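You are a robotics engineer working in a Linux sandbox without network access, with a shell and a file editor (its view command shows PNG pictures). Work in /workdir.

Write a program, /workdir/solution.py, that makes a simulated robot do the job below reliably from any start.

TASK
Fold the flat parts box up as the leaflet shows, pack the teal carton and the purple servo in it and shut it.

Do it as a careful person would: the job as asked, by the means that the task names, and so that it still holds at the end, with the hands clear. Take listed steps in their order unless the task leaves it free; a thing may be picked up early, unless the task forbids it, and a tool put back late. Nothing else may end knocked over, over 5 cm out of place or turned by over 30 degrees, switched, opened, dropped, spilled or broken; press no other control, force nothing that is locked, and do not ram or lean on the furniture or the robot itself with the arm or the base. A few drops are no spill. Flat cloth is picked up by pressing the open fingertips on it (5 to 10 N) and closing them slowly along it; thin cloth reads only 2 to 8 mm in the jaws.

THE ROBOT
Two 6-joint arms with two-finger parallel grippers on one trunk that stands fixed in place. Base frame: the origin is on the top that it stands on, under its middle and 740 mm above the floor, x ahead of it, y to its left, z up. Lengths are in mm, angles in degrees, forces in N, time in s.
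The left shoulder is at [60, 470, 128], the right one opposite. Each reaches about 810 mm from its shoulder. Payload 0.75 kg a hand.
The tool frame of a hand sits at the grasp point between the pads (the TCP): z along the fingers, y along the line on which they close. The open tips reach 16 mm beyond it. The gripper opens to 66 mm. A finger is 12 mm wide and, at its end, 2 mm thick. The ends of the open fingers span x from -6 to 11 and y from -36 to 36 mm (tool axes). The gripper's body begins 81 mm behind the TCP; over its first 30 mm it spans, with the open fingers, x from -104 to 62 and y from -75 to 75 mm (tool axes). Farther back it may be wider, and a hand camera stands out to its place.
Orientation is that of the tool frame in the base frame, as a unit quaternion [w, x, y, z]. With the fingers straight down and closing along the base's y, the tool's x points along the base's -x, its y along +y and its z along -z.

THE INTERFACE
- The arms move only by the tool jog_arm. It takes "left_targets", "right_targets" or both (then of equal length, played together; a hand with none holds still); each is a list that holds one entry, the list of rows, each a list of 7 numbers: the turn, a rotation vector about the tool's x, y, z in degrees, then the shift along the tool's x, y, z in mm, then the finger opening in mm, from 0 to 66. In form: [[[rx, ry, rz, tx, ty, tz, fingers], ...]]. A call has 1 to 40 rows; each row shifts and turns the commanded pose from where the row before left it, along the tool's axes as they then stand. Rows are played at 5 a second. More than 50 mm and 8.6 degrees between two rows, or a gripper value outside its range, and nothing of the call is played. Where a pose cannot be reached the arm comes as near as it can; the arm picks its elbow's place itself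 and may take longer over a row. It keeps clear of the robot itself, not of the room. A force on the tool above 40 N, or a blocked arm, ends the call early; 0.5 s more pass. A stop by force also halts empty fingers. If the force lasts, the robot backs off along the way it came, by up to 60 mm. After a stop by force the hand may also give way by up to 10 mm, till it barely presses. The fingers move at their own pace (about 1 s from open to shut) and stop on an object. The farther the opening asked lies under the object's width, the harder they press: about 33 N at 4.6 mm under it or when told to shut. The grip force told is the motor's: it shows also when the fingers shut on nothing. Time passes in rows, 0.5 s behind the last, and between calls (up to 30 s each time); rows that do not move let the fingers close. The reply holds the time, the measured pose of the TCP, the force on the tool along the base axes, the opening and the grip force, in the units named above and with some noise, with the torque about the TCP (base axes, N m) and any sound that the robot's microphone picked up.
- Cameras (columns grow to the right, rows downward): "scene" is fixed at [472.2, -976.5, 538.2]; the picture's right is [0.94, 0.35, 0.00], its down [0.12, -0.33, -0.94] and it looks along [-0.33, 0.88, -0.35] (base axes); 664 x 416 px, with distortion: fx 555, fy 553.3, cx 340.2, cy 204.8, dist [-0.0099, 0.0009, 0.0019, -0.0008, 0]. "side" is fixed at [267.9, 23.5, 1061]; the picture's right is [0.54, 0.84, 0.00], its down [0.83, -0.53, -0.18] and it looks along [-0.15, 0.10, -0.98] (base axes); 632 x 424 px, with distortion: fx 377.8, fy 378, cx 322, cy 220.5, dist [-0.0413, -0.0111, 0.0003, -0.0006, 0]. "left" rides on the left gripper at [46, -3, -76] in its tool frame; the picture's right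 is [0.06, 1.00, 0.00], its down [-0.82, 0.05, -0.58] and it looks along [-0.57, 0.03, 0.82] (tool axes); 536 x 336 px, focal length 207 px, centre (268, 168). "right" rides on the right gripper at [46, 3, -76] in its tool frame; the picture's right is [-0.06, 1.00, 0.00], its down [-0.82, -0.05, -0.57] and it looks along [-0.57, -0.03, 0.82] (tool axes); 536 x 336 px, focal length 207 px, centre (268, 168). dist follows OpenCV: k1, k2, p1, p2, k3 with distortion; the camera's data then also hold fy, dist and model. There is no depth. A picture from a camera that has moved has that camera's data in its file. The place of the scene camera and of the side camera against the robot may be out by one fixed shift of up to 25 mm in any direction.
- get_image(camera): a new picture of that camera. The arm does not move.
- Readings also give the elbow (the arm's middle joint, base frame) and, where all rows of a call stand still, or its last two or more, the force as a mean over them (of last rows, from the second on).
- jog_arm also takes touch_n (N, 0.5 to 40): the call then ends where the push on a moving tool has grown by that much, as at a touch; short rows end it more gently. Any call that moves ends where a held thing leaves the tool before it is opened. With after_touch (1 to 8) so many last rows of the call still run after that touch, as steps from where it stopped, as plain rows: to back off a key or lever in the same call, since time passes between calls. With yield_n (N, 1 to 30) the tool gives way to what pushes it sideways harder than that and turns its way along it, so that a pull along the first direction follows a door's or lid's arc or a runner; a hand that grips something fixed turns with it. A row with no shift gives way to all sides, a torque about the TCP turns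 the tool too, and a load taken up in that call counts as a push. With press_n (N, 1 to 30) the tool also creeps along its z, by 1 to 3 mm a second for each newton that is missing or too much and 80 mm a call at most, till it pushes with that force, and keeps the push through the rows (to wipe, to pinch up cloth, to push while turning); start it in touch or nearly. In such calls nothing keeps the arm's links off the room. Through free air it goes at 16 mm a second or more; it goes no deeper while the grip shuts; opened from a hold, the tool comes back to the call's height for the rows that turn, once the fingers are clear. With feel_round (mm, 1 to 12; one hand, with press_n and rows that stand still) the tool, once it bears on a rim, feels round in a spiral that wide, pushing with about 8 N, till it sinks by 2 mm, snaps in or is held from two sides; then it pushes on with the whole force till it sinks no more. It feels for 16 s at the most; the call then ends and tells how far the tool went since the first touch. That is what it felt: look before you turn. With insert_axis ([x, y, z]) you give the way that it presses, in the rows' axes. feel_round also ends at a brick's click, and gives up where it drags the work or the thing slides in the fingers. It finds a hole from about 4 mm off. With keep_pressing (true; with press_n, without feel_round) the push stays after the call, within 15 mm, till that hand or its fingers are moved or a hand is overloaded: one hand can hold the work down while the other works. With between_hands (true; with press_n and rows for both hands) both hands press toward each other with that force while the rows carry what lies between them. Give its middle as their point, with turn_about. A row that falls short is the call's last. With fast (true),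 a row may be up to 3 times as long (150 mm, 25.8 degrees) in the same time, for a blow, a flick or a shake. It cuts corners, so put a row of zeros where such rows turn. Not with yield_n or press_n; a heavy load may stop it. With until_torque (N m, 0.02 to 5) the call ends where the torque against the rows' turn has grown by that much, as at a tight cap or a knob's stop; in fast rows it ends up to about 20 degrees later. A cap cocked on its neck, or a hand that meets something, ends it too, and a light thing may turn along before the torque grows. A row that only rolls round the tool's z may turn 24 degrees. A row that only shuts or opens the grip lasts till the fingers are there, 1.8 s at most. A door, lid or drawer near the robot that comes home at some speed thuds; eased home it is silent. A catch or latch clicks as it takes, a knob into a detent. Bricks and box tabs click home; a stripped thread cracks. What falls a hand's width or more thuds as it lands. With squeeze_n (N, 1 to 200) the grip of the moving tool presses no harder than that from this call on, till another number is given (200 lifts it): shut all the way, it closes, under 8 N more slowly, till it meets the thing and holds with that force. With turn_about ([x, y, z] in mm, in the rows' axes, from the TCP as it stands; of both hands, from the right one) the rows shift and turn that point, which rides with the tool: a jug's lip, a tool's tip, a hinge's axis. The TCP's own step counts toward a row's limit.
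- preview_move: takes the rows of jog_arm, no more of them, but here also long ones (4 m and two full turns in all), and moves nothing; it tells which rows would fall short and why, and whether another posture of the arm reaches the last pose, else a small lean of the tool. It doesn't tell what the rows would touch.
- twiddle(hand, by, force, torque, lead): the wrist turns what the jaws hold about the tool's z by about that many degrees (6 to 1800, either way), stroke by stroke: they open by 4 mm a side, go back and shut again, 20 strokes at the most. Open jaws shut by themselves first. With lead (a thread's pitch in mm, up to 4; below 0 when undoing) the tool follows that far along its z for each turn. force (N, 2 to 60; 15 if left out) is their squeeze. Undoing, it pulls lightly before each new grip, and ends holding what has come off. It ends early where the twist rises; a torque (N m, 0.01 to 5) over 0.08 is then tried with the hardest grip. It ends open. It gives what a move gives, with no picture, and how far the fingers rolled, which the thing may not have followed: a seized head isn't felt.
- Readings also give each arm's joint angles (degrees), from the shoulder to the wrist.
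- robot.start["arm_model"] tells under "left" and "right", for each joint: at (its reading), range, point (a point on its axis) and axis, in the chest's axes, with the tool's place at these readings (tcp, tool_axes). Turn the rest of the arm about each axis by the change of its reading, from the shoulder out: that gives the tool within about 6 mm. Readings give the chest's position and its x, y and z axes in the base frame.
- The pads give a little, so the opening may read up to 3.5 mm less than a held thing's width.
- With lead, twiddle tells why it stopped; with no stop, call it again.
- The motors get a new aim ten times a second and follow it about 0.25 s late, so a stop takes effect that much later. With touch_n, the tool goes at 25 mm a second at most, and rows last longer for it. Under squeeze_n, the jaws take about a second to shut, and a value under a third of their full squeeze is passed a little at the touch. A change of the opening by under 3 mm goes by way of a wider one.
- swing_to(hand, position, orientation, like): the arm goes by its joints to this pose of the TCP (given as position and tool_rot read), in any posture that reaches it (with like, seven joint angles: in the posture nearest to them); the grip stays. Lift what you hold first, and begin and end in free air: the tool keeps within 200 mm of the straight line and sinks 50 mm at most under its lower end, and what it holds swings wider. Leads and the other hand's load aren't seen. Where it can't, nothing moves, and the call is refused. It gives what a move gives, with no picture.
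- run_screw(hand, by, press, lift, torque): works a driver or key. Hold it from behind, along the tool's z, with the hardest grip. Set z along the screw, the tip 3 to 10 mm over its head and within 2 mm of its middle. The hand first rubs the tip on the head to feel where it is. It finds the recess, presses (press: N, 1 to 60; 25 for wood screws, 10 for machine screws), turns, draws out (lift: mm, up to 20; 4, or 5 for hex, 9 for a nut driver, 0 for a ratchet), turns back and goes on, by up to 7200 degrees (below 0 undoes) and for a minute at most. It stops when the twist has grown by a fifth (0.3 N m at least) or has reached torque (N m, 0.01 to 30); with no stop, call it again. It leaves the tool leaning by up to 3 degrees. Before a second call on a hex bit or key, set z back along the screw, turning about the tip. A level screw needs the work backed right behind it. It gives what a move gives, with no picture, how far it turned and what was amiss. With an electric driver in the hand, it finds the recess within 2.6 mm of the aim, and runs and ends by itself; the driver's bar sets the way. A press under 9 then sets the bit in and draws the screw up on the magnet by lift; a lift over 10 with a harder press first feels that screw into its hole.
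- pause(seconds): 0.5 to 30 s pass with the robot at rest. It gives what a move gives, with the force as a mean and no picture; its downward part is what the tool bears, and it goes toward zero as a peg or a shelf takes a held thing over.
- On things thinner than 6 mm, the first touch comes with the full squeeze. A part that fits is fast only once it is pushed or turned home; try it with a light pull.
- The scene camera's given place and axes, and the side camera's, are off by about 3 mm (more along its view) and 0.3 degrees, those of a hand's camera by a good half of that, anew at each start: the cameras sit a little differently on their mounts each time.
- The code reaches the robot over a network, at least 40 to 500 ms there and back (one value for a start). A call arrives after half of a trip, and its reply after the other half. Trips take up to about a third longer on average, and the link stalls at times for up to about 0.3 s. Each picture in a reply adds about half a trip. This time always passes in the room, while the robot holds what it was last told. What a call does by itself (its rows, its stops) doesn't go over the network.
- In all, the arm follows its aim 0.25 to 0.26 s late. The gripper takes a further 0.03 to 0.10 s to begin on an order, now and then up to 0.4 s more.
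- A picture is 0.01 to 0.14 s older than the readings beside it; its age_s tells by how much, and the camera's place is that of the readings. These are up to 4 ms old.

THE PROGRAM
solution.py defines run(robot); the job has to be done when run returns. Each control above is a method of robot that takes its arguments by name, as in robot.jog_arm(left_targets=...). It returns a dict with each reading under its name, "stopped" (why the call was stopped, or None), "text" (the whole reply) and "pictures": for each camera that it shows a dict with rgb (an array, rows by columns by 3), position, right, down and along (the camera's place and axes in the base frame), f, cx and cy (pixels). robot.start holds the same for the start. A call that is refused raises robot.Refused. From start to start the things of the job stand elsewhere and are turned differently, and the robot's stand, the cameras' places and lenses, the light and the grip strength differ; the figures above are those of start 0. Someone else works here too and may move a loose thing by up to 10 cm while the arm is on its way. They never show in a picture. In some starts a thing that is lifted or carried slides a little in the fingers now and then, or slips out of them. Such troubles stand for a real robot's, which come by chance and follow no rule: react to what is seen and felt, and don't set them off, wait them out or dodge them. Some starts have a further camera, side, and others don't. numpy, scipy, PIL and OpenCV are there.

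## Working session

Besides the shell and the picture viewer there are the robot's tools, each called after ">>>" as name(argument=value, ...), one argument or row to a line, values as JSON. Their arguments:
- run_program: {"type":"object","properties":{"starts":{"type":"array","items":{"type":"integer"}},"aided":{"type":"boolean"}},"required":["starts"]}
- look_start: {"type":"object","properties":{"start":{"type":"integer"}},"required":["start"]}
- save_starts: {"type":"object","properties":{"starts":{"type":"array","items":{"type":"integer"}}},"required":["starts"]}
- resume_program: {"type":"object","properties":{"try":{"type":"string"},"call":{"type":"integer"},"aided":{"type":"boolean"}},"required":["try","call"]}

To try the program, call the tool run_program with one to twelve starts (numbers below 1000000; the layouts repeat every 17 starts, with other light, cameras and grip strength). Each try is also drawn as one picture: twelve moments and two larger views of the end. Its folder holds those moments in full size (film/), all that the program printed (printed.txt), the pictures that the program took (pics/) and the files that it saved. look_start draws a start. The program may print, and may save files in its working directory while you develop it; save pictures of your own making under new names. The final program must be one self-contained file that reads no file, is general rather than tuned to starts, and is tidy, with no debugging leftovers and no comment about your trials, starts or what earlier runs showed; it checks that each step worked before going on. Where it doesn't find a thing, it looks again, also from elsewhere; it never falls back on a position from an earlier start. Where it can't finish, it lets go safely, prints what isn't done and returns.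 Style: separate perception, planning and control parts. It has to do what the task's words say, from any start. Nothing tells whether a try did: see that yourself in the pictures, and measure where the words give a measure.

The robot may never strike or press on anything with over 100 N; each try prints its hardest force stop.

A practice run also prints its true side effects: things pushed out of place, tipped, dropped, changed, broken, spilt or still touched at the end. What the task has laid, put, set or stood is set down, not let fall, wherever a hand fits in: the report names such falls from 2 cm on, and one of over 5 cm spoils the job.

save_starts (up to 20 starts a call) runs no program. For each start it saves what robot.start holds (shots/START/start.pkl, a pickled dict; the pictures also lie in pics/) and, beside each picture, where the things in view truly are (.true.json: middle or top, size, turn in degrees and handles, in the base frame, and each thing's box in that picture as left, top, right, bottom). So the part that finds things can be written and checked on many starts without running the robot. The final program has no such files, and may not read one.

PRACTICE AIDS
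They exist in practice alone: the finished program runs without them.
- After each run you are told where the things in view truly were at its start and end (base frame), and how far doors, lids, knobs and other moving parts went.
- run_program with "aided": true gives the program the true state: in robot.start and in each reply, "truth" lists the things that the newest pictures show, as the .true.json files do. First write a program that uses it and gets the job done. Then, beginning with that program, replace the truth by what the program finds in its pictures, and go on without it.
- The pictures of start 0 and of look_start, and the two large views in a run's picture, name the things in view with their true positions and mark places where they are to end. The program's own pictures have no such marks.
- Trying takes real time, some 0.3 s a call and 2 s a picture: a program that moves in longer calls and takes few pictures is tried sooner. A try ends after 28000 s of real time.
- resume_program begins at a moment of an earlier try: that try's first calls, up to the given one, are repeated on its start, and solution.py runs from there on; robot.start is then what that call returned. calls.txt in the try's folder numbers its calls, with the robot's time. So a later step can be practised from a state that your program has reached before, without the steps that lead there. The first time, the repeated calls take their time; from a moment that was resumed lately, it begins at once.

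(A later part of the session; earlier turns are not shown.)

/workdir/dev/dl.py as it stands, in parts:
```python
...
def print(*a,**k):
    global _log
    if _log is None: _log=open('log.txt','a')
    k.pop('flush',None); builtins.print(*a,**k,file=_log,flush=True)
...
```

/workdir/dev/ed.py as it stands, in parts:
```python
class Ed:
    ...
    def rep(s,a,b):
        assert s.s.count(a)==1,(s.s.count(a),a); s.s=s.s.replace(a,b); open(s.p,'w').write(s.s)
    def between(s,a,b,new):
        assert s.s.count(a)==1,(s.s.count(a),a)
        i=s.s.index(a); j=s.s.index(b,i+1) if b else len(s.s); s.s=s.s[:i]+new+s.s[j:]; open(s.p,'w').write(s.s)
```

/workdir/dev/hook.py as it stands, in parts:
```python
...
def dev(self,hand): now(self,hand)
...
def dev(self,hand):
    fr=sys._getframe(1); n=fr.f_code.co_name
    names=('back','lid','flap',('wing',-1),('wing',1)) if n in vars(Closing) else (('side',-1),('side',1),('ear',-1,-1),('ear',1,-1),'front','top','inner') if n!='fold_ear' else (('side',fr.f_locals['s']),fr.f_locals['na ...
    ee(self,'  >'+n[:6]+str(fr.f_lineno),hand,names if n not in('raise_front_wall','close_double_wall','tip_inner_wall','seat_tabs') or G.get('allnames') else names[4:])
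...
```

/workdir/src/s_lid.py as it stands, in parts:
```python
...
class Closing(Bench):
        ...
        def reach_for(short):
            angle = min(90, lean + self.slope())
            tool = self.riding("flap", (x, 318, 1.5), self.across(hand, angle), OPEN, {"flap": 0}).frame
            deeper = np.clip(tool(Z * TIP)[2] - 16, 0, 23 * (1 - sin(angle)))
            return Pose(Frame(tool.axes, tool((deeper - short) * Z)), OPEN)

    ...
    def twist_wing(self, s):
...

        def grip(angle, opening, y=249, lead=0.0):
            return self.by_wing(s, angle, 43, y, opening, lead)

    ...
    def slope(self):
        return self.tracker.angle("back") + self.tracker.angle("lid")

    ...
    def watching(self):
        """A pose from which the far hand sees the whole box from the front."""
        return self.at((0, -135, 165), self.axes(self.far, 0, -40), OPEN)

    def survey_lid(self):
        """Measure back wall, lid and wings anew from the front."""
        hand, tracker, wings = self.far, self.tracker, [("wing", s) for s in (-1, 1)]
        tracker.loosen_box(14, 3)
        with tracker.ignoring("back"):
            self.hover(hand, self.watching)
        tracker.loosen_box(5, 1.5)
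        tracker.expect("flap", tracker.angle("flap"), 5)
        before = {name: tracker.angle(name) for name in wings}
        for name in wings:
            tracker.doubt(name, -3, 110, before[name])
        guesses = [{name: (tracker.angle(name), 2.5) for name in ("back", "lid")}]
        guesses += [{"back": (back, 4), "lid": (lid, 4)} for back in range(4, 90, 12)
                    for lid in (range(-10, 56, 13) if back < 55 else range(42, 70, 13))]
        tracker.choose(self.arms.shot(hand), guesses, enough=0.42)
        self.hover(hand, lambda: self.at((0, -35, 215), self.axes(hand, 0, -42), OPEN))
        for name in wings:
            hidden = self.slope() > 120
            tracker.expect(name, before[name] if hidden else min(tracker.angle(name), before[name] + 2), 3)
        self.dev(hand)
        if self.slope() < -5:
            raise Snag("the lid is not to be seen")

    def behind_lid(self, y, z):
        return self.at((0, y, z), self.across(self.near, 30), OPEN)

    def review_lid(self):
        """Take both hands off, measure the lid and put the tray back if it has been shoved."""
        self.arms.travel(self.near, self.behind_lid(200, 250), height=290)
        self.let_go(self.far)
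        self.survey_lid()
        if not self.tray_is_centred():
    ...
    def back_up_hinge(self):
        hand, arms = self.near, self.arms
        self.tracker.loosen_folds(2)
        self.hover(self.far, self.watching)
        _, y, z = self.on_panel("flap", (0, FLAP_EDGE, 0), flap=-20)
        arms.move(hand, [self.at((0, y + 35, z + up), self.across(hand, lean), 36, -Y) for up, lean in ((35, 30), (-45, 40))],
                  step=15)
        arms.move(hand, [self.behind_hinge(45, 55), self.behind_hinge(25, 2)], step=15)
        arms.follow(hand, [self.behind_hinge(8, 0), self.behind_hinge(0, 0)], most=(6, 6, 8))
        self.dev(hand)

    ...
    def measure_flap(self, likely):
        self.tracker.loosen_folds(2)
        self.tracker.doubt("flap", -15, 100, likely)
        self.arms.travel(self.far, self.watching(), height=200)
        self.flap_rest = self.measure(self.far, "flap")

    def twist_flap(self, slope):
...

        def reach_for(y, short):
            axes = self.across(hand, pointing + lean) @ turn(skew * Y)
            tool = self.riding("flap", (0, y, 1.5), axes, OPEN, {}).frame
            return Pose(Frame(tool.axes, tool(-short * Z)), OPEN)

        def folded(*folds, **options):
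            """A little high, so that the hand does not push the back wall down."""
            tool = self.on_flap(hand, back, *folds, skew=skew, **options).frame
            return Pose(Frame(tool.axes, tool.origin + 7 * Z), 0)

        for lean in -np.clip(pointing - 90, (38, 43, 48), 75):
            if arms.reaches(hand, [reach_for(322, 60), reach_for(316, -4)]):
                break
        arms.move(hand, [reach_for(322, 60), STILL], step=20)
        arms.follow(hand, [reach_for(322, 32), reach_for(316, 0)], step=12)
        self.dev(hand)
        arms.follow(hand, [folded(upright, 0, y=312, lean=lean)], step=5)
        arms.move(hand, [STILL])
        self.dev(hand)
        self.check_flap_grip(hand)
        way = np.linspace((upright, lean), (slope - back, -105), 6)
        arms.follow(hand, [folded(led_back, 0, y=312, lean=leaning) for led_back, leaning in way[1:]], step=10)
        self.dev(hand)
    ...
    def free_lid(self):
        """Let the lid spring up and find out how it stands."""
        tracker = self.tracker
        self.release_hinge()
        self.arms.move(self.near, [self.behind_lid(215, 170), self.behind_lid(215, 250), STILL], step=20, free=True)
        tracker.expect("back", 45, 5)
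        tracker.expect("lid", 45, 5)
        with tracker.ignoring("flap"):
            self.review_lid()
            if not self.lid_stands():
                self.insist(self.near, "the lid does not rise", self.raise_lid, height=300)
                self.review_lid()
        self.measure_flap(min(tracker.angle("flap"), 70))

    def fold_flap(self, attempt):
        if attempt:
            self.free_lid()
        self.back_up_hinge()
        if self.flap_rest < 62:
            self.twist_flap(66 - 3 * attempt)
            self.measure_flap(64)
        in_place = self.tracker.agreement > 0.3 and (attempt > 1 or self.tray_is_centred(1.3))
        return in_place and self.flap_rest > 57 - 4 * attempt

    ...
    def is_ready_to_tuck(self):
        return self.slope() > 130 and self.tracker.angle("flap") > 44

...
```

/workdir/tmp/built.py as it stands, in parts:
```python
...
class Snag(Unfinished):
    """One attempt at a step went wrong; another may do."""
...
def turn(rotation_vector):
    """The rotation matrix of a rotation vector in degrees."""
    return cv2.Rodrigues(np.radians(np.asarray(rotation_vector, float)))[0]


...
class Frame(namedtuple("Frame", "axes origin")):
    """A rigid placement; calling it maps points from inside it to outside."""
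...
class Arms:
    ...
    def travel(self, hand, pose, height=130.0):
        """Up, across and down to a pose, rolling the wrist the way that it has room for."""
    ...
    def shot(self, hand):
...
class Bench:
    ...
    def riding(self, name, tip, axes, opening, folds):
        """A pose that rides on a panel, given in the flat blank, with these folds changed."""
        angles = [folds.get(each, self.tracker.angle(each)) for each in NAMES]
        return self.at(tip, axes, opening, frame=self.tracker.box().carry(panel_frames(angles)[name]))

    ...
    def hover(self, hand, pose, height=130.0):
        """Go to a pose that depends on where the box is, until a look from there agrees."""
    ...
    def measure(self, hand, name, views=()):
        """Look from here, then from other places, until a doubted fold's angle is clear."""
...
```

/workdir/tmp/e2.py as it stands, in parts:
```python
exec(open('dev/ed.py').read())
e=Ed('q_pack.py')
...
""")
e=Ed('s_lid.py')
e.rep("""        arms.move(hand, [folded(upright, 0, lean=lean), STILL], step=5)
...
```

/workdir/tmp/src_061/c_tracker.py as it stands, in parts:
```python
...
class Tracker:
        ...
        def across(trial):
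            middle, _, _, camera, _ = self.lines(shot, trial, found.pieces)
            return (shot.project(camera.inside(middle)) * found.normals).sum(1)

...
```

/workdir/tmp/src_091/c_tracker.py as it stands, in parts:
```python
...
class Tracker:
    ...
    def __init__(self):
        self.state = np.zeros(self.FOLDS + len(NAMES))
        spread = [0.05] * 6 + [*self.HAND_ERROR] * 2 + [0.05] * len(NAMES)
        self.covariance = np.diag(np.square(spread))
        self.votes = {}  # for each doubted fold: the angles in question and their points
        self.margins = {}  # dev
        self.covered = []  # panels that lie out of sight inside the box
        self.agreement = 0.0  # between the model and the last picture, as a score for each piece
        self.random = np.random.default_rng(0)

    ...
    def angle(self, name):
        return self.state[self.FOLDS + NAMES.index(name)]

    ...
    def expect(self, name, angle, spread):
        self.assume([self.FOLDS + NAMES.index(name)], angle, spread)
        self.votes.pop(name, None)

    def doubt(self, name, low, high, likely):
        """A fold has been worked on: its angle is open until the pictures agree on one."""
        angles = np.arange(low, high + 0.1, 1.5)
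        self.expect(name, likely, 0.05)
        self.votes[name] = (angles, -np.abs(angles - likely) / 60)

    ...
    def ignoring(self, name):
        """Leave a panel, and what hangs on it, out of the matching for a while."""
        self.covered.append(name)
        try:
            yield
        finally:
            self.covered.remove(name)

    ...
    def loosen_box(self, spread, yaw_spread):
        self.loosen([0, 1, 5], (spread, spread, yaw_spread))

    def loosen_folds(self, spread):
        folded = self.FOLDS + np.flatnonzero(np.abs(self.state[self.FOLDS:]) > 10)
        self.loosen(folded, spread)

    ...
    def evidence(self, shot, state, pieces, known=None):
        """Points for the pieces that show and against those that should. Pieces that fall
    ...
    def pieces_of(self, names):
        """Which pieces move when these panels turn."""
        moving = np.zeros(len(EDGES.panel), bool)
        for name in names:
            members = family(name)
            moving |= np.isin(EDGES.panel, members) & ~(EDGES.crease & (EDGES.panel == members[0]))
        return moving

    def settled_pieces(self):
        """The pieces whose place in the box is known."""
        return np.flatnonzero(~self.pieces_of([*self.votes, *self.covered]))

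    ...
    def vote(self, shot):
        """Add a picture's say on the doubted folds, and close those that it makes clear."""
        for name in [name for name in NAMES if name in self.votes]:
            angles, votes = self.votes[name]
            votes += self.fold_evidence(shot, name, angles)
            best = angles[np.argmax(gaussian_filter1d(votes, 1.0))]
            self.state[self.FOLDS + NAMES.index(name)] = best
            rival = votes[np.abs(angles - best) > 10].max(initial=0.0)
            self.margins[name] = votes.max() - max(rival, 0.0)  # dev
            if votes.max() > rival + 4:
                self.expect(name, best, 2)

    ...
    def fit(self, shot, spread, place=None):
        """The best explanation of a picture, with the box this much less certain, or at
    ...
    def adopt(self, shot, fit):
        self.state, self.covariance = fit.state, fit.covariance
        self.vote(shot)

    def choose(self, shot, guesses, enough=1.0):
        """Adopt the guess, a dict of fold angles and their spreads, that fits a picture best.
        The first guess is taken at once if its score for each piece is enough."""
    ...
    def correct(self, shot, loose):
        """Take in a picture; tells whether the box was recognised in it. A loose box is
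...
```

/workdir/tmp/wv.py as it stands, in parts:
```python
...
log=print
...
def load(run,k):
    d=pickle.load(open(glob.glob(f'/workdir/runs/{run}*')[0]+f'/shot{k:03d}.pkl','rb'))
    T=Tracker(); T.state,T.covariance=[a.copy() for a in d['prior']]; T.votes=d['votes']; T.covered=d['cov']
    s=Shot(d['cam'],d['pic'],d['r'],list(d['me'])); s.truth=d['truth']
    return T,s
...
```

```bash
cd /workdir && cat > tmp/e1.py <<'E'
exec(open('dev/ed.py').read()); e=Ed('c_tracker.py')
e.rep('''        self.margins = {}  # dev
''','''        self.margins = {}  # by how many points each fold's angle won its last vote
''')
e.rep('''            self.margins[name] = votes.max() - max(rival, 0.0)  # dev
            if votes.max() > rival + 4:''','''            self.margins[name] = votes.max() - rival
            if self.margins[name] > 4:''')
e.rep('''        self.random = np''','''        self.lid_agreement = 0.0  # the same for the lid alone
        self.random = np''')
e.rep('''        self.state, self.covariance = fit.state, fit.covariance
''','''        self.state, self.covariance = fit.state, fit.covariance
        pieces = self.settled_pieces()
        score, count = self.evidence(shot, self.state, pieces[self.pieces_of(["lid"])[pieces]])
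        self.lid_agreement = score / max(count, 1)
''')
e=Ed('s_lid.py')
e.between('    def survey_lid(self):','    def behind_lid(','''    def survey_lid(self):
        """Measure back wall, lid and wings anew, from the front and from above."""
        hand, tracker = self.far, self.tracker
        wings = {("wing", s): tracker.angle(("wing", s)) for s in (-1, 1)}

        def try_all_folds(enough):
            for name, before in wings.items():
                tracker.doubt(name, -3, 110, before)
            guesses = [{name: (tracker.angle(name), 2.5) for name in ("back", "lid")}]
            guesses += [{"back": (back, 4), "lid": (lid, 4)} for back in range(4, 90, 12)
                        for lid in (range(-10, 56, 13) if back < 55 else range(42, 70, 13))]
            tracker.choose(self.arms.shot(hand), guesses, enough=enough)

        tracker.loosen_box(14, 3)
        with tracker.ignoring("back"):
            self.hover(hand, self.watching)
        tracker.loosen_box(5, 1.5)
        tracker.expect("flap", tracker.angle("flap"), 5)
        try_all_folds(enough=0.42)
        self.hover(hand, lambda: self.at((0, -35, 215), self.axes(hand, 0, -42), OPEN))
        log('   lid agreement', round(tracker.lid_agreement, 2))
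        if tracker.lid_agreement < 0.33:
            try_all_folds(enough=1.0)
        for name, before in wings.items():
            hidden = self.slope() > 120
            tracker.expect(name, before if hidden else min(tracker.angle(name), before + 2), 3)
        self.dev(hand)
        if self.slope() < -5 or tracker.lid_agreement < 0.15:
            raise Snag("the lid is not to be seen")

''')
e.rep('''        self.tracker.loosen_folds(2)
        self.tracker.doubt("flap", -15, 100, likely)
        self.arms.travel(self.far, self.watching(), height=200)
        self.flap_rest = self.measure(self.far, "flap")
''','''        tracker = self.tracker
        tracker.loosen_folds(2)
        tracker.doubt("flap", -15, 88, likely)
        self.arms.travel(self.far, self.watching(), height=200)
        self.measure(self.far, "flap")
        if tracker.margins.pop("flap", 0) < 0.5:
            tracker.expect("flap", likely, 5)
        self.flap_rest = tracker.angle("flap")
''')
e.rep("self.measure_flap(min(tracker.angle(\"flap\"), 70))","self.measure_flap(min(tracker.angle(\"flap\"), 60))")
e.rep('''        def reach_for(y, short):
            axes = self.across(hand, pointing + lean) @ turn(skew * Y)
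            tool = self.riding("flap", (0, y, 1.5), axes, OPEN, {}).frame
            return Pose(Frame(tool.axes, tool(-short * Z)), OPEN)
''','''        def reach_for(y, short, lower=0):
            axes = self.across(hand, pointing + lean) @ turn(skew * Y)
            tool = self.riding("flap", (0, y, 1.5), axes, OPEN, {}).frame
            return Pose(Frame(tool.axes, tool(-short * Z) - lower * Z), OPEN)
''')
e.rep('''[reach_for(322, 32), reach_for(316, 0)], step=12)''','''[reach_for(322, 32), reach_for(316, 0, np.interp(pointing, (78, 95), (9, 0)))], step=12)''')
e.rep('''        in_place = self.tracker.agreement > 0.3 and (attempt''','''        seen = self.tracker.agreement > 0.3 and self.tracker.lid_agreement > 0.2
        in_place = seen and (attempt''')
e.rep('''        return self.slope() > 130 and self.tracker.angle("flap") > 44''','''        return self.tracker.lid_agreement > 0.2 and self.slope() > 130 and self.tracker.angle("flap") > 44''')
e.rep("def grip(angle, opening, y=249, lead=0.0):","def grip(angle, opening, y=255, lead=0.0):")
E
python3 tmp/e1.py; cat > tmp/t1.py <<'E'
__name__='x'; exec(open('tmp/wv.py').read())
for k in (5,61,63,66):
    T,s=load('091_start135',k); print(T.correct(s,True),T.agreement,T.lid_agreement)
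E
python3 tmp/t1.py; cp tmp/full.py solution.py; cat src/q_pack.py
```

```text
True 0.4586598208830714 0.4749680830918994
True 0.5324321722669433 0.0
True 0.4010819924041777 0.260339309751516
True 0.39282674113484406 0.05570942600042247


class Packing(Bench):
    """Finding the things, and moving the two items with the far hand."""

    def survey(self):
        """Find the blank; the half of the table that it lies on gives each hand its part."""
        tracker = self.tracker
        for view in ((130, 250, 195), (90, 300, 230), (190, 200, 230)):
            for hand in sorted(HANDS, key=lambda each: abs(self.arms.tool(each).origin[1])):
                self.arms.travel(hand, self.overview(hand, *view))
            shots, fits = {hand: self.arms.shot(hand) for hand in HANDS}, {}
            for hand, side in zip(HANDS, (1, -1)):
                yaws = 90 - side * 90 + np.arange(-56, 57, 4)
                fits[hand] = tracker.fit_anywhere(shots[hand], vec(110, side * 190, 0), 161, yaws)
            self.near, self.far = sorted(HANDS, key=lambda each: -fits[each].score)
            log('  survey', [(h, ii(f.state[[0, 1, 5]]), ii(f[:2])) for h, f in fits.items()])
            if fits[self.near].score > 25:
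                break
        else:
            raise Unfinished("the flat box is not to be seen")
        self.lane = 1.0 if self.near == "left" else -1.0
        tracker.adopt(shots[self.near], fits[self.near])
        for item in (CARTON, SERVO):
            if not any(self.spot(shots[hand], item) for hand in (self.far, self.near)):
                self.seek(item)

    def spot(self, shot, item, level=0.0):
        """Note where a picture shows the item; tells whether it does."""
        found = find_item(shot, self.tracker.camera(shot), item, vec(100, -self.lane * 130, 0), 300, level)
        log('  spot', item.name, found and (ii([*found.place[:2], found.yaw]), round(found.quality, 2)), true_item(shot, item))
        if found:
            self.sightings[item.name] = found
        return bool(found)

    def seek(self, item):
        """Look for the item from several places."""
        for view in ((130, 250, 170), (60, 270, 170), (170, 150, 170), (120, 320, 170), (200, 60, 170)):
            self.arms.travel(self.far, self.overview(self.far, *view), height=150)
            if self.spot(self.arms.shot(self.far), item):
                return
        raise Unfinished(f"the {item.name} is not to be seen")

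    def grips(self, item):
        """Ways to take the item, as turns from its own yaw, the roomiest first."""
        def awkwardness(way):
            tool = self.grip(item, way, 3).frame
            corners = tool([(-104, 0, -96), (62, 0, -96), (0, 75, -96), (0, -75, -96)])
            room = np.linalg.norm(corners[:, :2], axis=1).min()
            rolled = abs(self.arms.roll(self.far, tool))
            return rolled / 4 + 3 * max(0, rolled - 150) + 3 * max(0, 70 - room) + (60 if way % 180 else 0)

        return sorted(range(0, 360, 180 if item is CARTON else 90), key=awkwardness)

    def grip(self, item, way, height):
        """The open hand over the item; close to the mast it leans away from that."""
        place, yaw, _ = self.sightings[item.name]
        level = turn((yaw + way) * Z)
        lean = unit(place * [1, 1, 0]) @ level * np.interp(norm(place[:2]), (110, 180), (16, 0))
        axes = level @ turn([-np.clip(lean[1], -5, 5), lean[0], 0]) @ np.column_stack([X, -Y, -Z])
        return self.at(place + Z * height, axes, OPEN, frame=BASE)

    def is_cramped(self, item):
        """Whether the item lies too close to the far arm's foot for a grip."""
        return norm((self.sightings[item.name].place - self.arms.shoulder[self.far])[:2]) < 178

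    def draw_item(self, item, goal):
        """Pull the item towards a place under the fingertips, leaning away from the arm's foot."""
        hand, arms = self.far, self.arms

        def over(height, opening):
            place = self.sightings[item.name].place
            to_foot = (arms.shoulder[hand] - place) * [1, 1, 0]
            home = unit(to_foot)
            place = place - home * max(0.0, 130 - norm(to_foot))
            axes = turn(25 * np.cross(home, Z)) @ np.column_stack([home, np.cross(home, Z), -Z])
            return self.at(place + Z * (item.height + height), axes, opening, frame=BASE)

        for height in (95, 55):
            arms.travel(hand, over(height, OPEN), height=70)
            self.spot(arms.shot(hand), item)
        arms.move(hand, [over(50, 10)] + [STILL] * 4)
        arms.settle(hand, over(10, 10), tolerance=4)
        arms.press(hand, 6, [STILL] * 8)
        sighting = self.sightings[item.name]
        moved = arms.slide(hand, unit(goal - sighting.place) * min(norm(goal - sighting.place), 125))
        self.sightings[item.name] = sighting._replace(place=sighting.place + moved)
        arms.lift(hand, 90, OPEN)

    def line_up(self, item, attempt):
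        """Bring the open fingers right over the item, looking again at each step."""
        hand, arms, height, last = self.far, self.arms, 80, None
        for _ in range(7):
            if self.is_cramped(item):
                self.draw_item(item, vec(80, -self.lane * 235, 0))
                height = 80
            ways = self.grips(item)
            way = ways[attempt // 2 % len(ways)]
            if last is not None and height < 50:
                way = min(ways, key=lambda each: abs(wrap(self.sightings[item.name].yaw + each - last)))
            aimed, last = self.grip(item, way, height), self.sightings[item.name].yaw + way
            if height > 50:
                arms.travel(hand, aimed, height=115)
            else:
                arms.settle(hand, aimed)
            if not self.spot(arms.shot(hand), item):
                self.seek(item)
                height = 80
                continue
            way = min(ways, key=lambda each: abs(wrap(self.sightings[item.name].yaw + each - last)))
            miss = arms.tool(hand).relative(self.grip(item, way, height).frame)
            off, turned = norm(miss.origin[:2]), norm(rotation_vector(miss.axes))
            if height < 50 and abs(miss.origin[1]) < 4 and off < 8 and turned < 7:
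                return way
            height = 34 if off < 40 and turned < 40 else 80
        raise Snag(f"the hand does not line up with the {item.name}")

    def pick_up(self, item, attempt):
        """Take the item; gives the tool's place in the item's frame."""
        hand, arms = self.far, self.arms
        way = self.line_up(item, attempt)
        arms.move(hand, [self.grip(item, way, 10)], step=10)
        arms.press(hand, 3, [STILL] * 8)
        table = arms.tool(hand)(Z * TIP)[2]
        log('  touch', round(table))
        if table > 14:
            raise Snag(f"a finger came down on the {item.name}")
        arms.move(hand, [arms.shifted(hand, Z * 3), Pose(None, 0), STILL])
        if not self.has_hold():
            raise Snag(f"the fingers missed the {item.name}")
        self.carried = item
        place, yaw, _ = self.sightings[item.name]
        lying = Frame(turn((yaw + way) * Z), place)
        held = lying.relative(arms.tool(hand))
        return Frame(held.axes, held.origin - vec(0, held(Z * TIP)[1], held(Z * TIP)[2] - 3))

    def has_hold(self):
        return 12 < self.arms.opening(self.far) < 60

    def carry(self, poses):
        self.arms.move(self.far, poses + [STILL], step=22, turn_step=7)
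        if not self.has_hold():
            name, self.carried = self.carried.name, None
            raise Snag(f"the {name} slipped out of the fingers")

    def carry_to(self, held, place, height):
        """Take what is held to this height over a place, rising on the way."""
        hand, arms = self.far, self.arms
        here, there = arms.goal(hand), Frame(place.axes, place.origin + Z * height).carry(held)
        rolled = arms.roll(hand, there) - arms.roll(hand, here)
        halfway = (here.origin + there.origin) / 2 * [1, 1, 0] + Z * there.origin[2]
        up = there.origin[2] - here.origin[2] if self.is_by_tray(here.origin) else min(height, 36)
        self.carry([arms.shifted(hand, Z * up), Pose(Frame(turn(rolled / 2 * Z) @ here.axes, halfway)), Pose(there)])

    def is_by_tray(self, point):
        return self.tracker.angle("front") > 45 and self.tracker.box().inside(point)[1] > -230

    def is_in_the_way(self, item):
        return -self.lane * self.sightings[item.name].place[1] < 140

    def free_place(self, item):
        """A bare spot between the mast and the far arm, away from the other item."""
        own = self.sightings[item.name].place
        other = self.sightings[(SERVO if item is CARTON else CARTON).name].place
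        places = [vec(x, -self.lane * y, 0) for x in range(15, 91, 15) for y in range(175, 281, 15)]
        return min(places, key=lambda place: norm(place - own) + 0.7 * abs(place[0] - 75)
                   + 10 * max(0, 110 - norm(place - other)))

    def put_aside(self, item, attempt):
        hand, arms = self.far, self.arms
        arms.travel(hand, self.grip(item, self.grips(item)[attempt // 2 % 2], 80), height=115)
        if not self.spot(arms.shot(hand), item):
            self.seek(item)
        if self.is_in_the_way(item):
            held = self.pick_up(item, attempt)
            place = Frame(self.station(0, 0).axes @ turn(-90 * Z), self.free_place(item))
            self.carry_to(held, place, 36)
            self.carry([Pose(Frame(place.axes, place.origin + Z * 9).carry(held))])
            self.set_down()
            if not self.spot(arms.shot(hand), item):
                self.seek(item)
        return not self.is_in_the_way(item)

    def clear_work_place(self):
        for item in sorted((CARTON, SERVO), key=lambda each: -abs(self.sightings[each.name].place[1])):
            if -self.lane * self.sightings[item.name].place[1] < 175:
                self.insist(self.far, f"the {item.name} could not be put aside", self.put_aside, item, attempts=5)
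        self.arms.travel(self.far, self.overview(self.far, 190, 250, 170))

    def look_into_tray(self, item):
        shot = self.arms.shot(self.far)
        self.tracker.correct(shot, loose=True)
        return self.spot(shot, item, BOARD) and self.is_packed(item)

    def pack_item(self, item, x, attempt):
        hand, arms = self.far, self.arms
        if attempt:
            arms.travel(hand, self.at((0, -10, 110), self.across(hand), OPEN))
            if self.look_into_tray(item):
                return True
            self.seek(item)
        held = self.pick_up(item, attempt)

        def place():
            return self.tracker.box().carry(Frame(self.across(hand) @ np.diag([1, -1, -1]), vec(x, -6, BOARD)))

        def over(height):
            return Pose(Frame(place().axes, place().origin + Z * height).carry(held))

        self.carry_to(held, place(), 104)
        for _ in range(3):
            aimed = place().origin
            self.look(hand)
            if norm(place().origin - aimed) < 30:
                break
            self.carry([over(104)])
        arms.settle(hand, over(76), tolerance=4)
        self.carry([over(10)])
        self.set_down()
        return self.look_into_tray(item)

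    def pack(self):
        for item, x in ((CARTON, -32), (SERVO, 47)):
            self.insist(self.far, f"the {item.name} is not packed", self.pack_item, item, self.lane * x, attempts=6)
```

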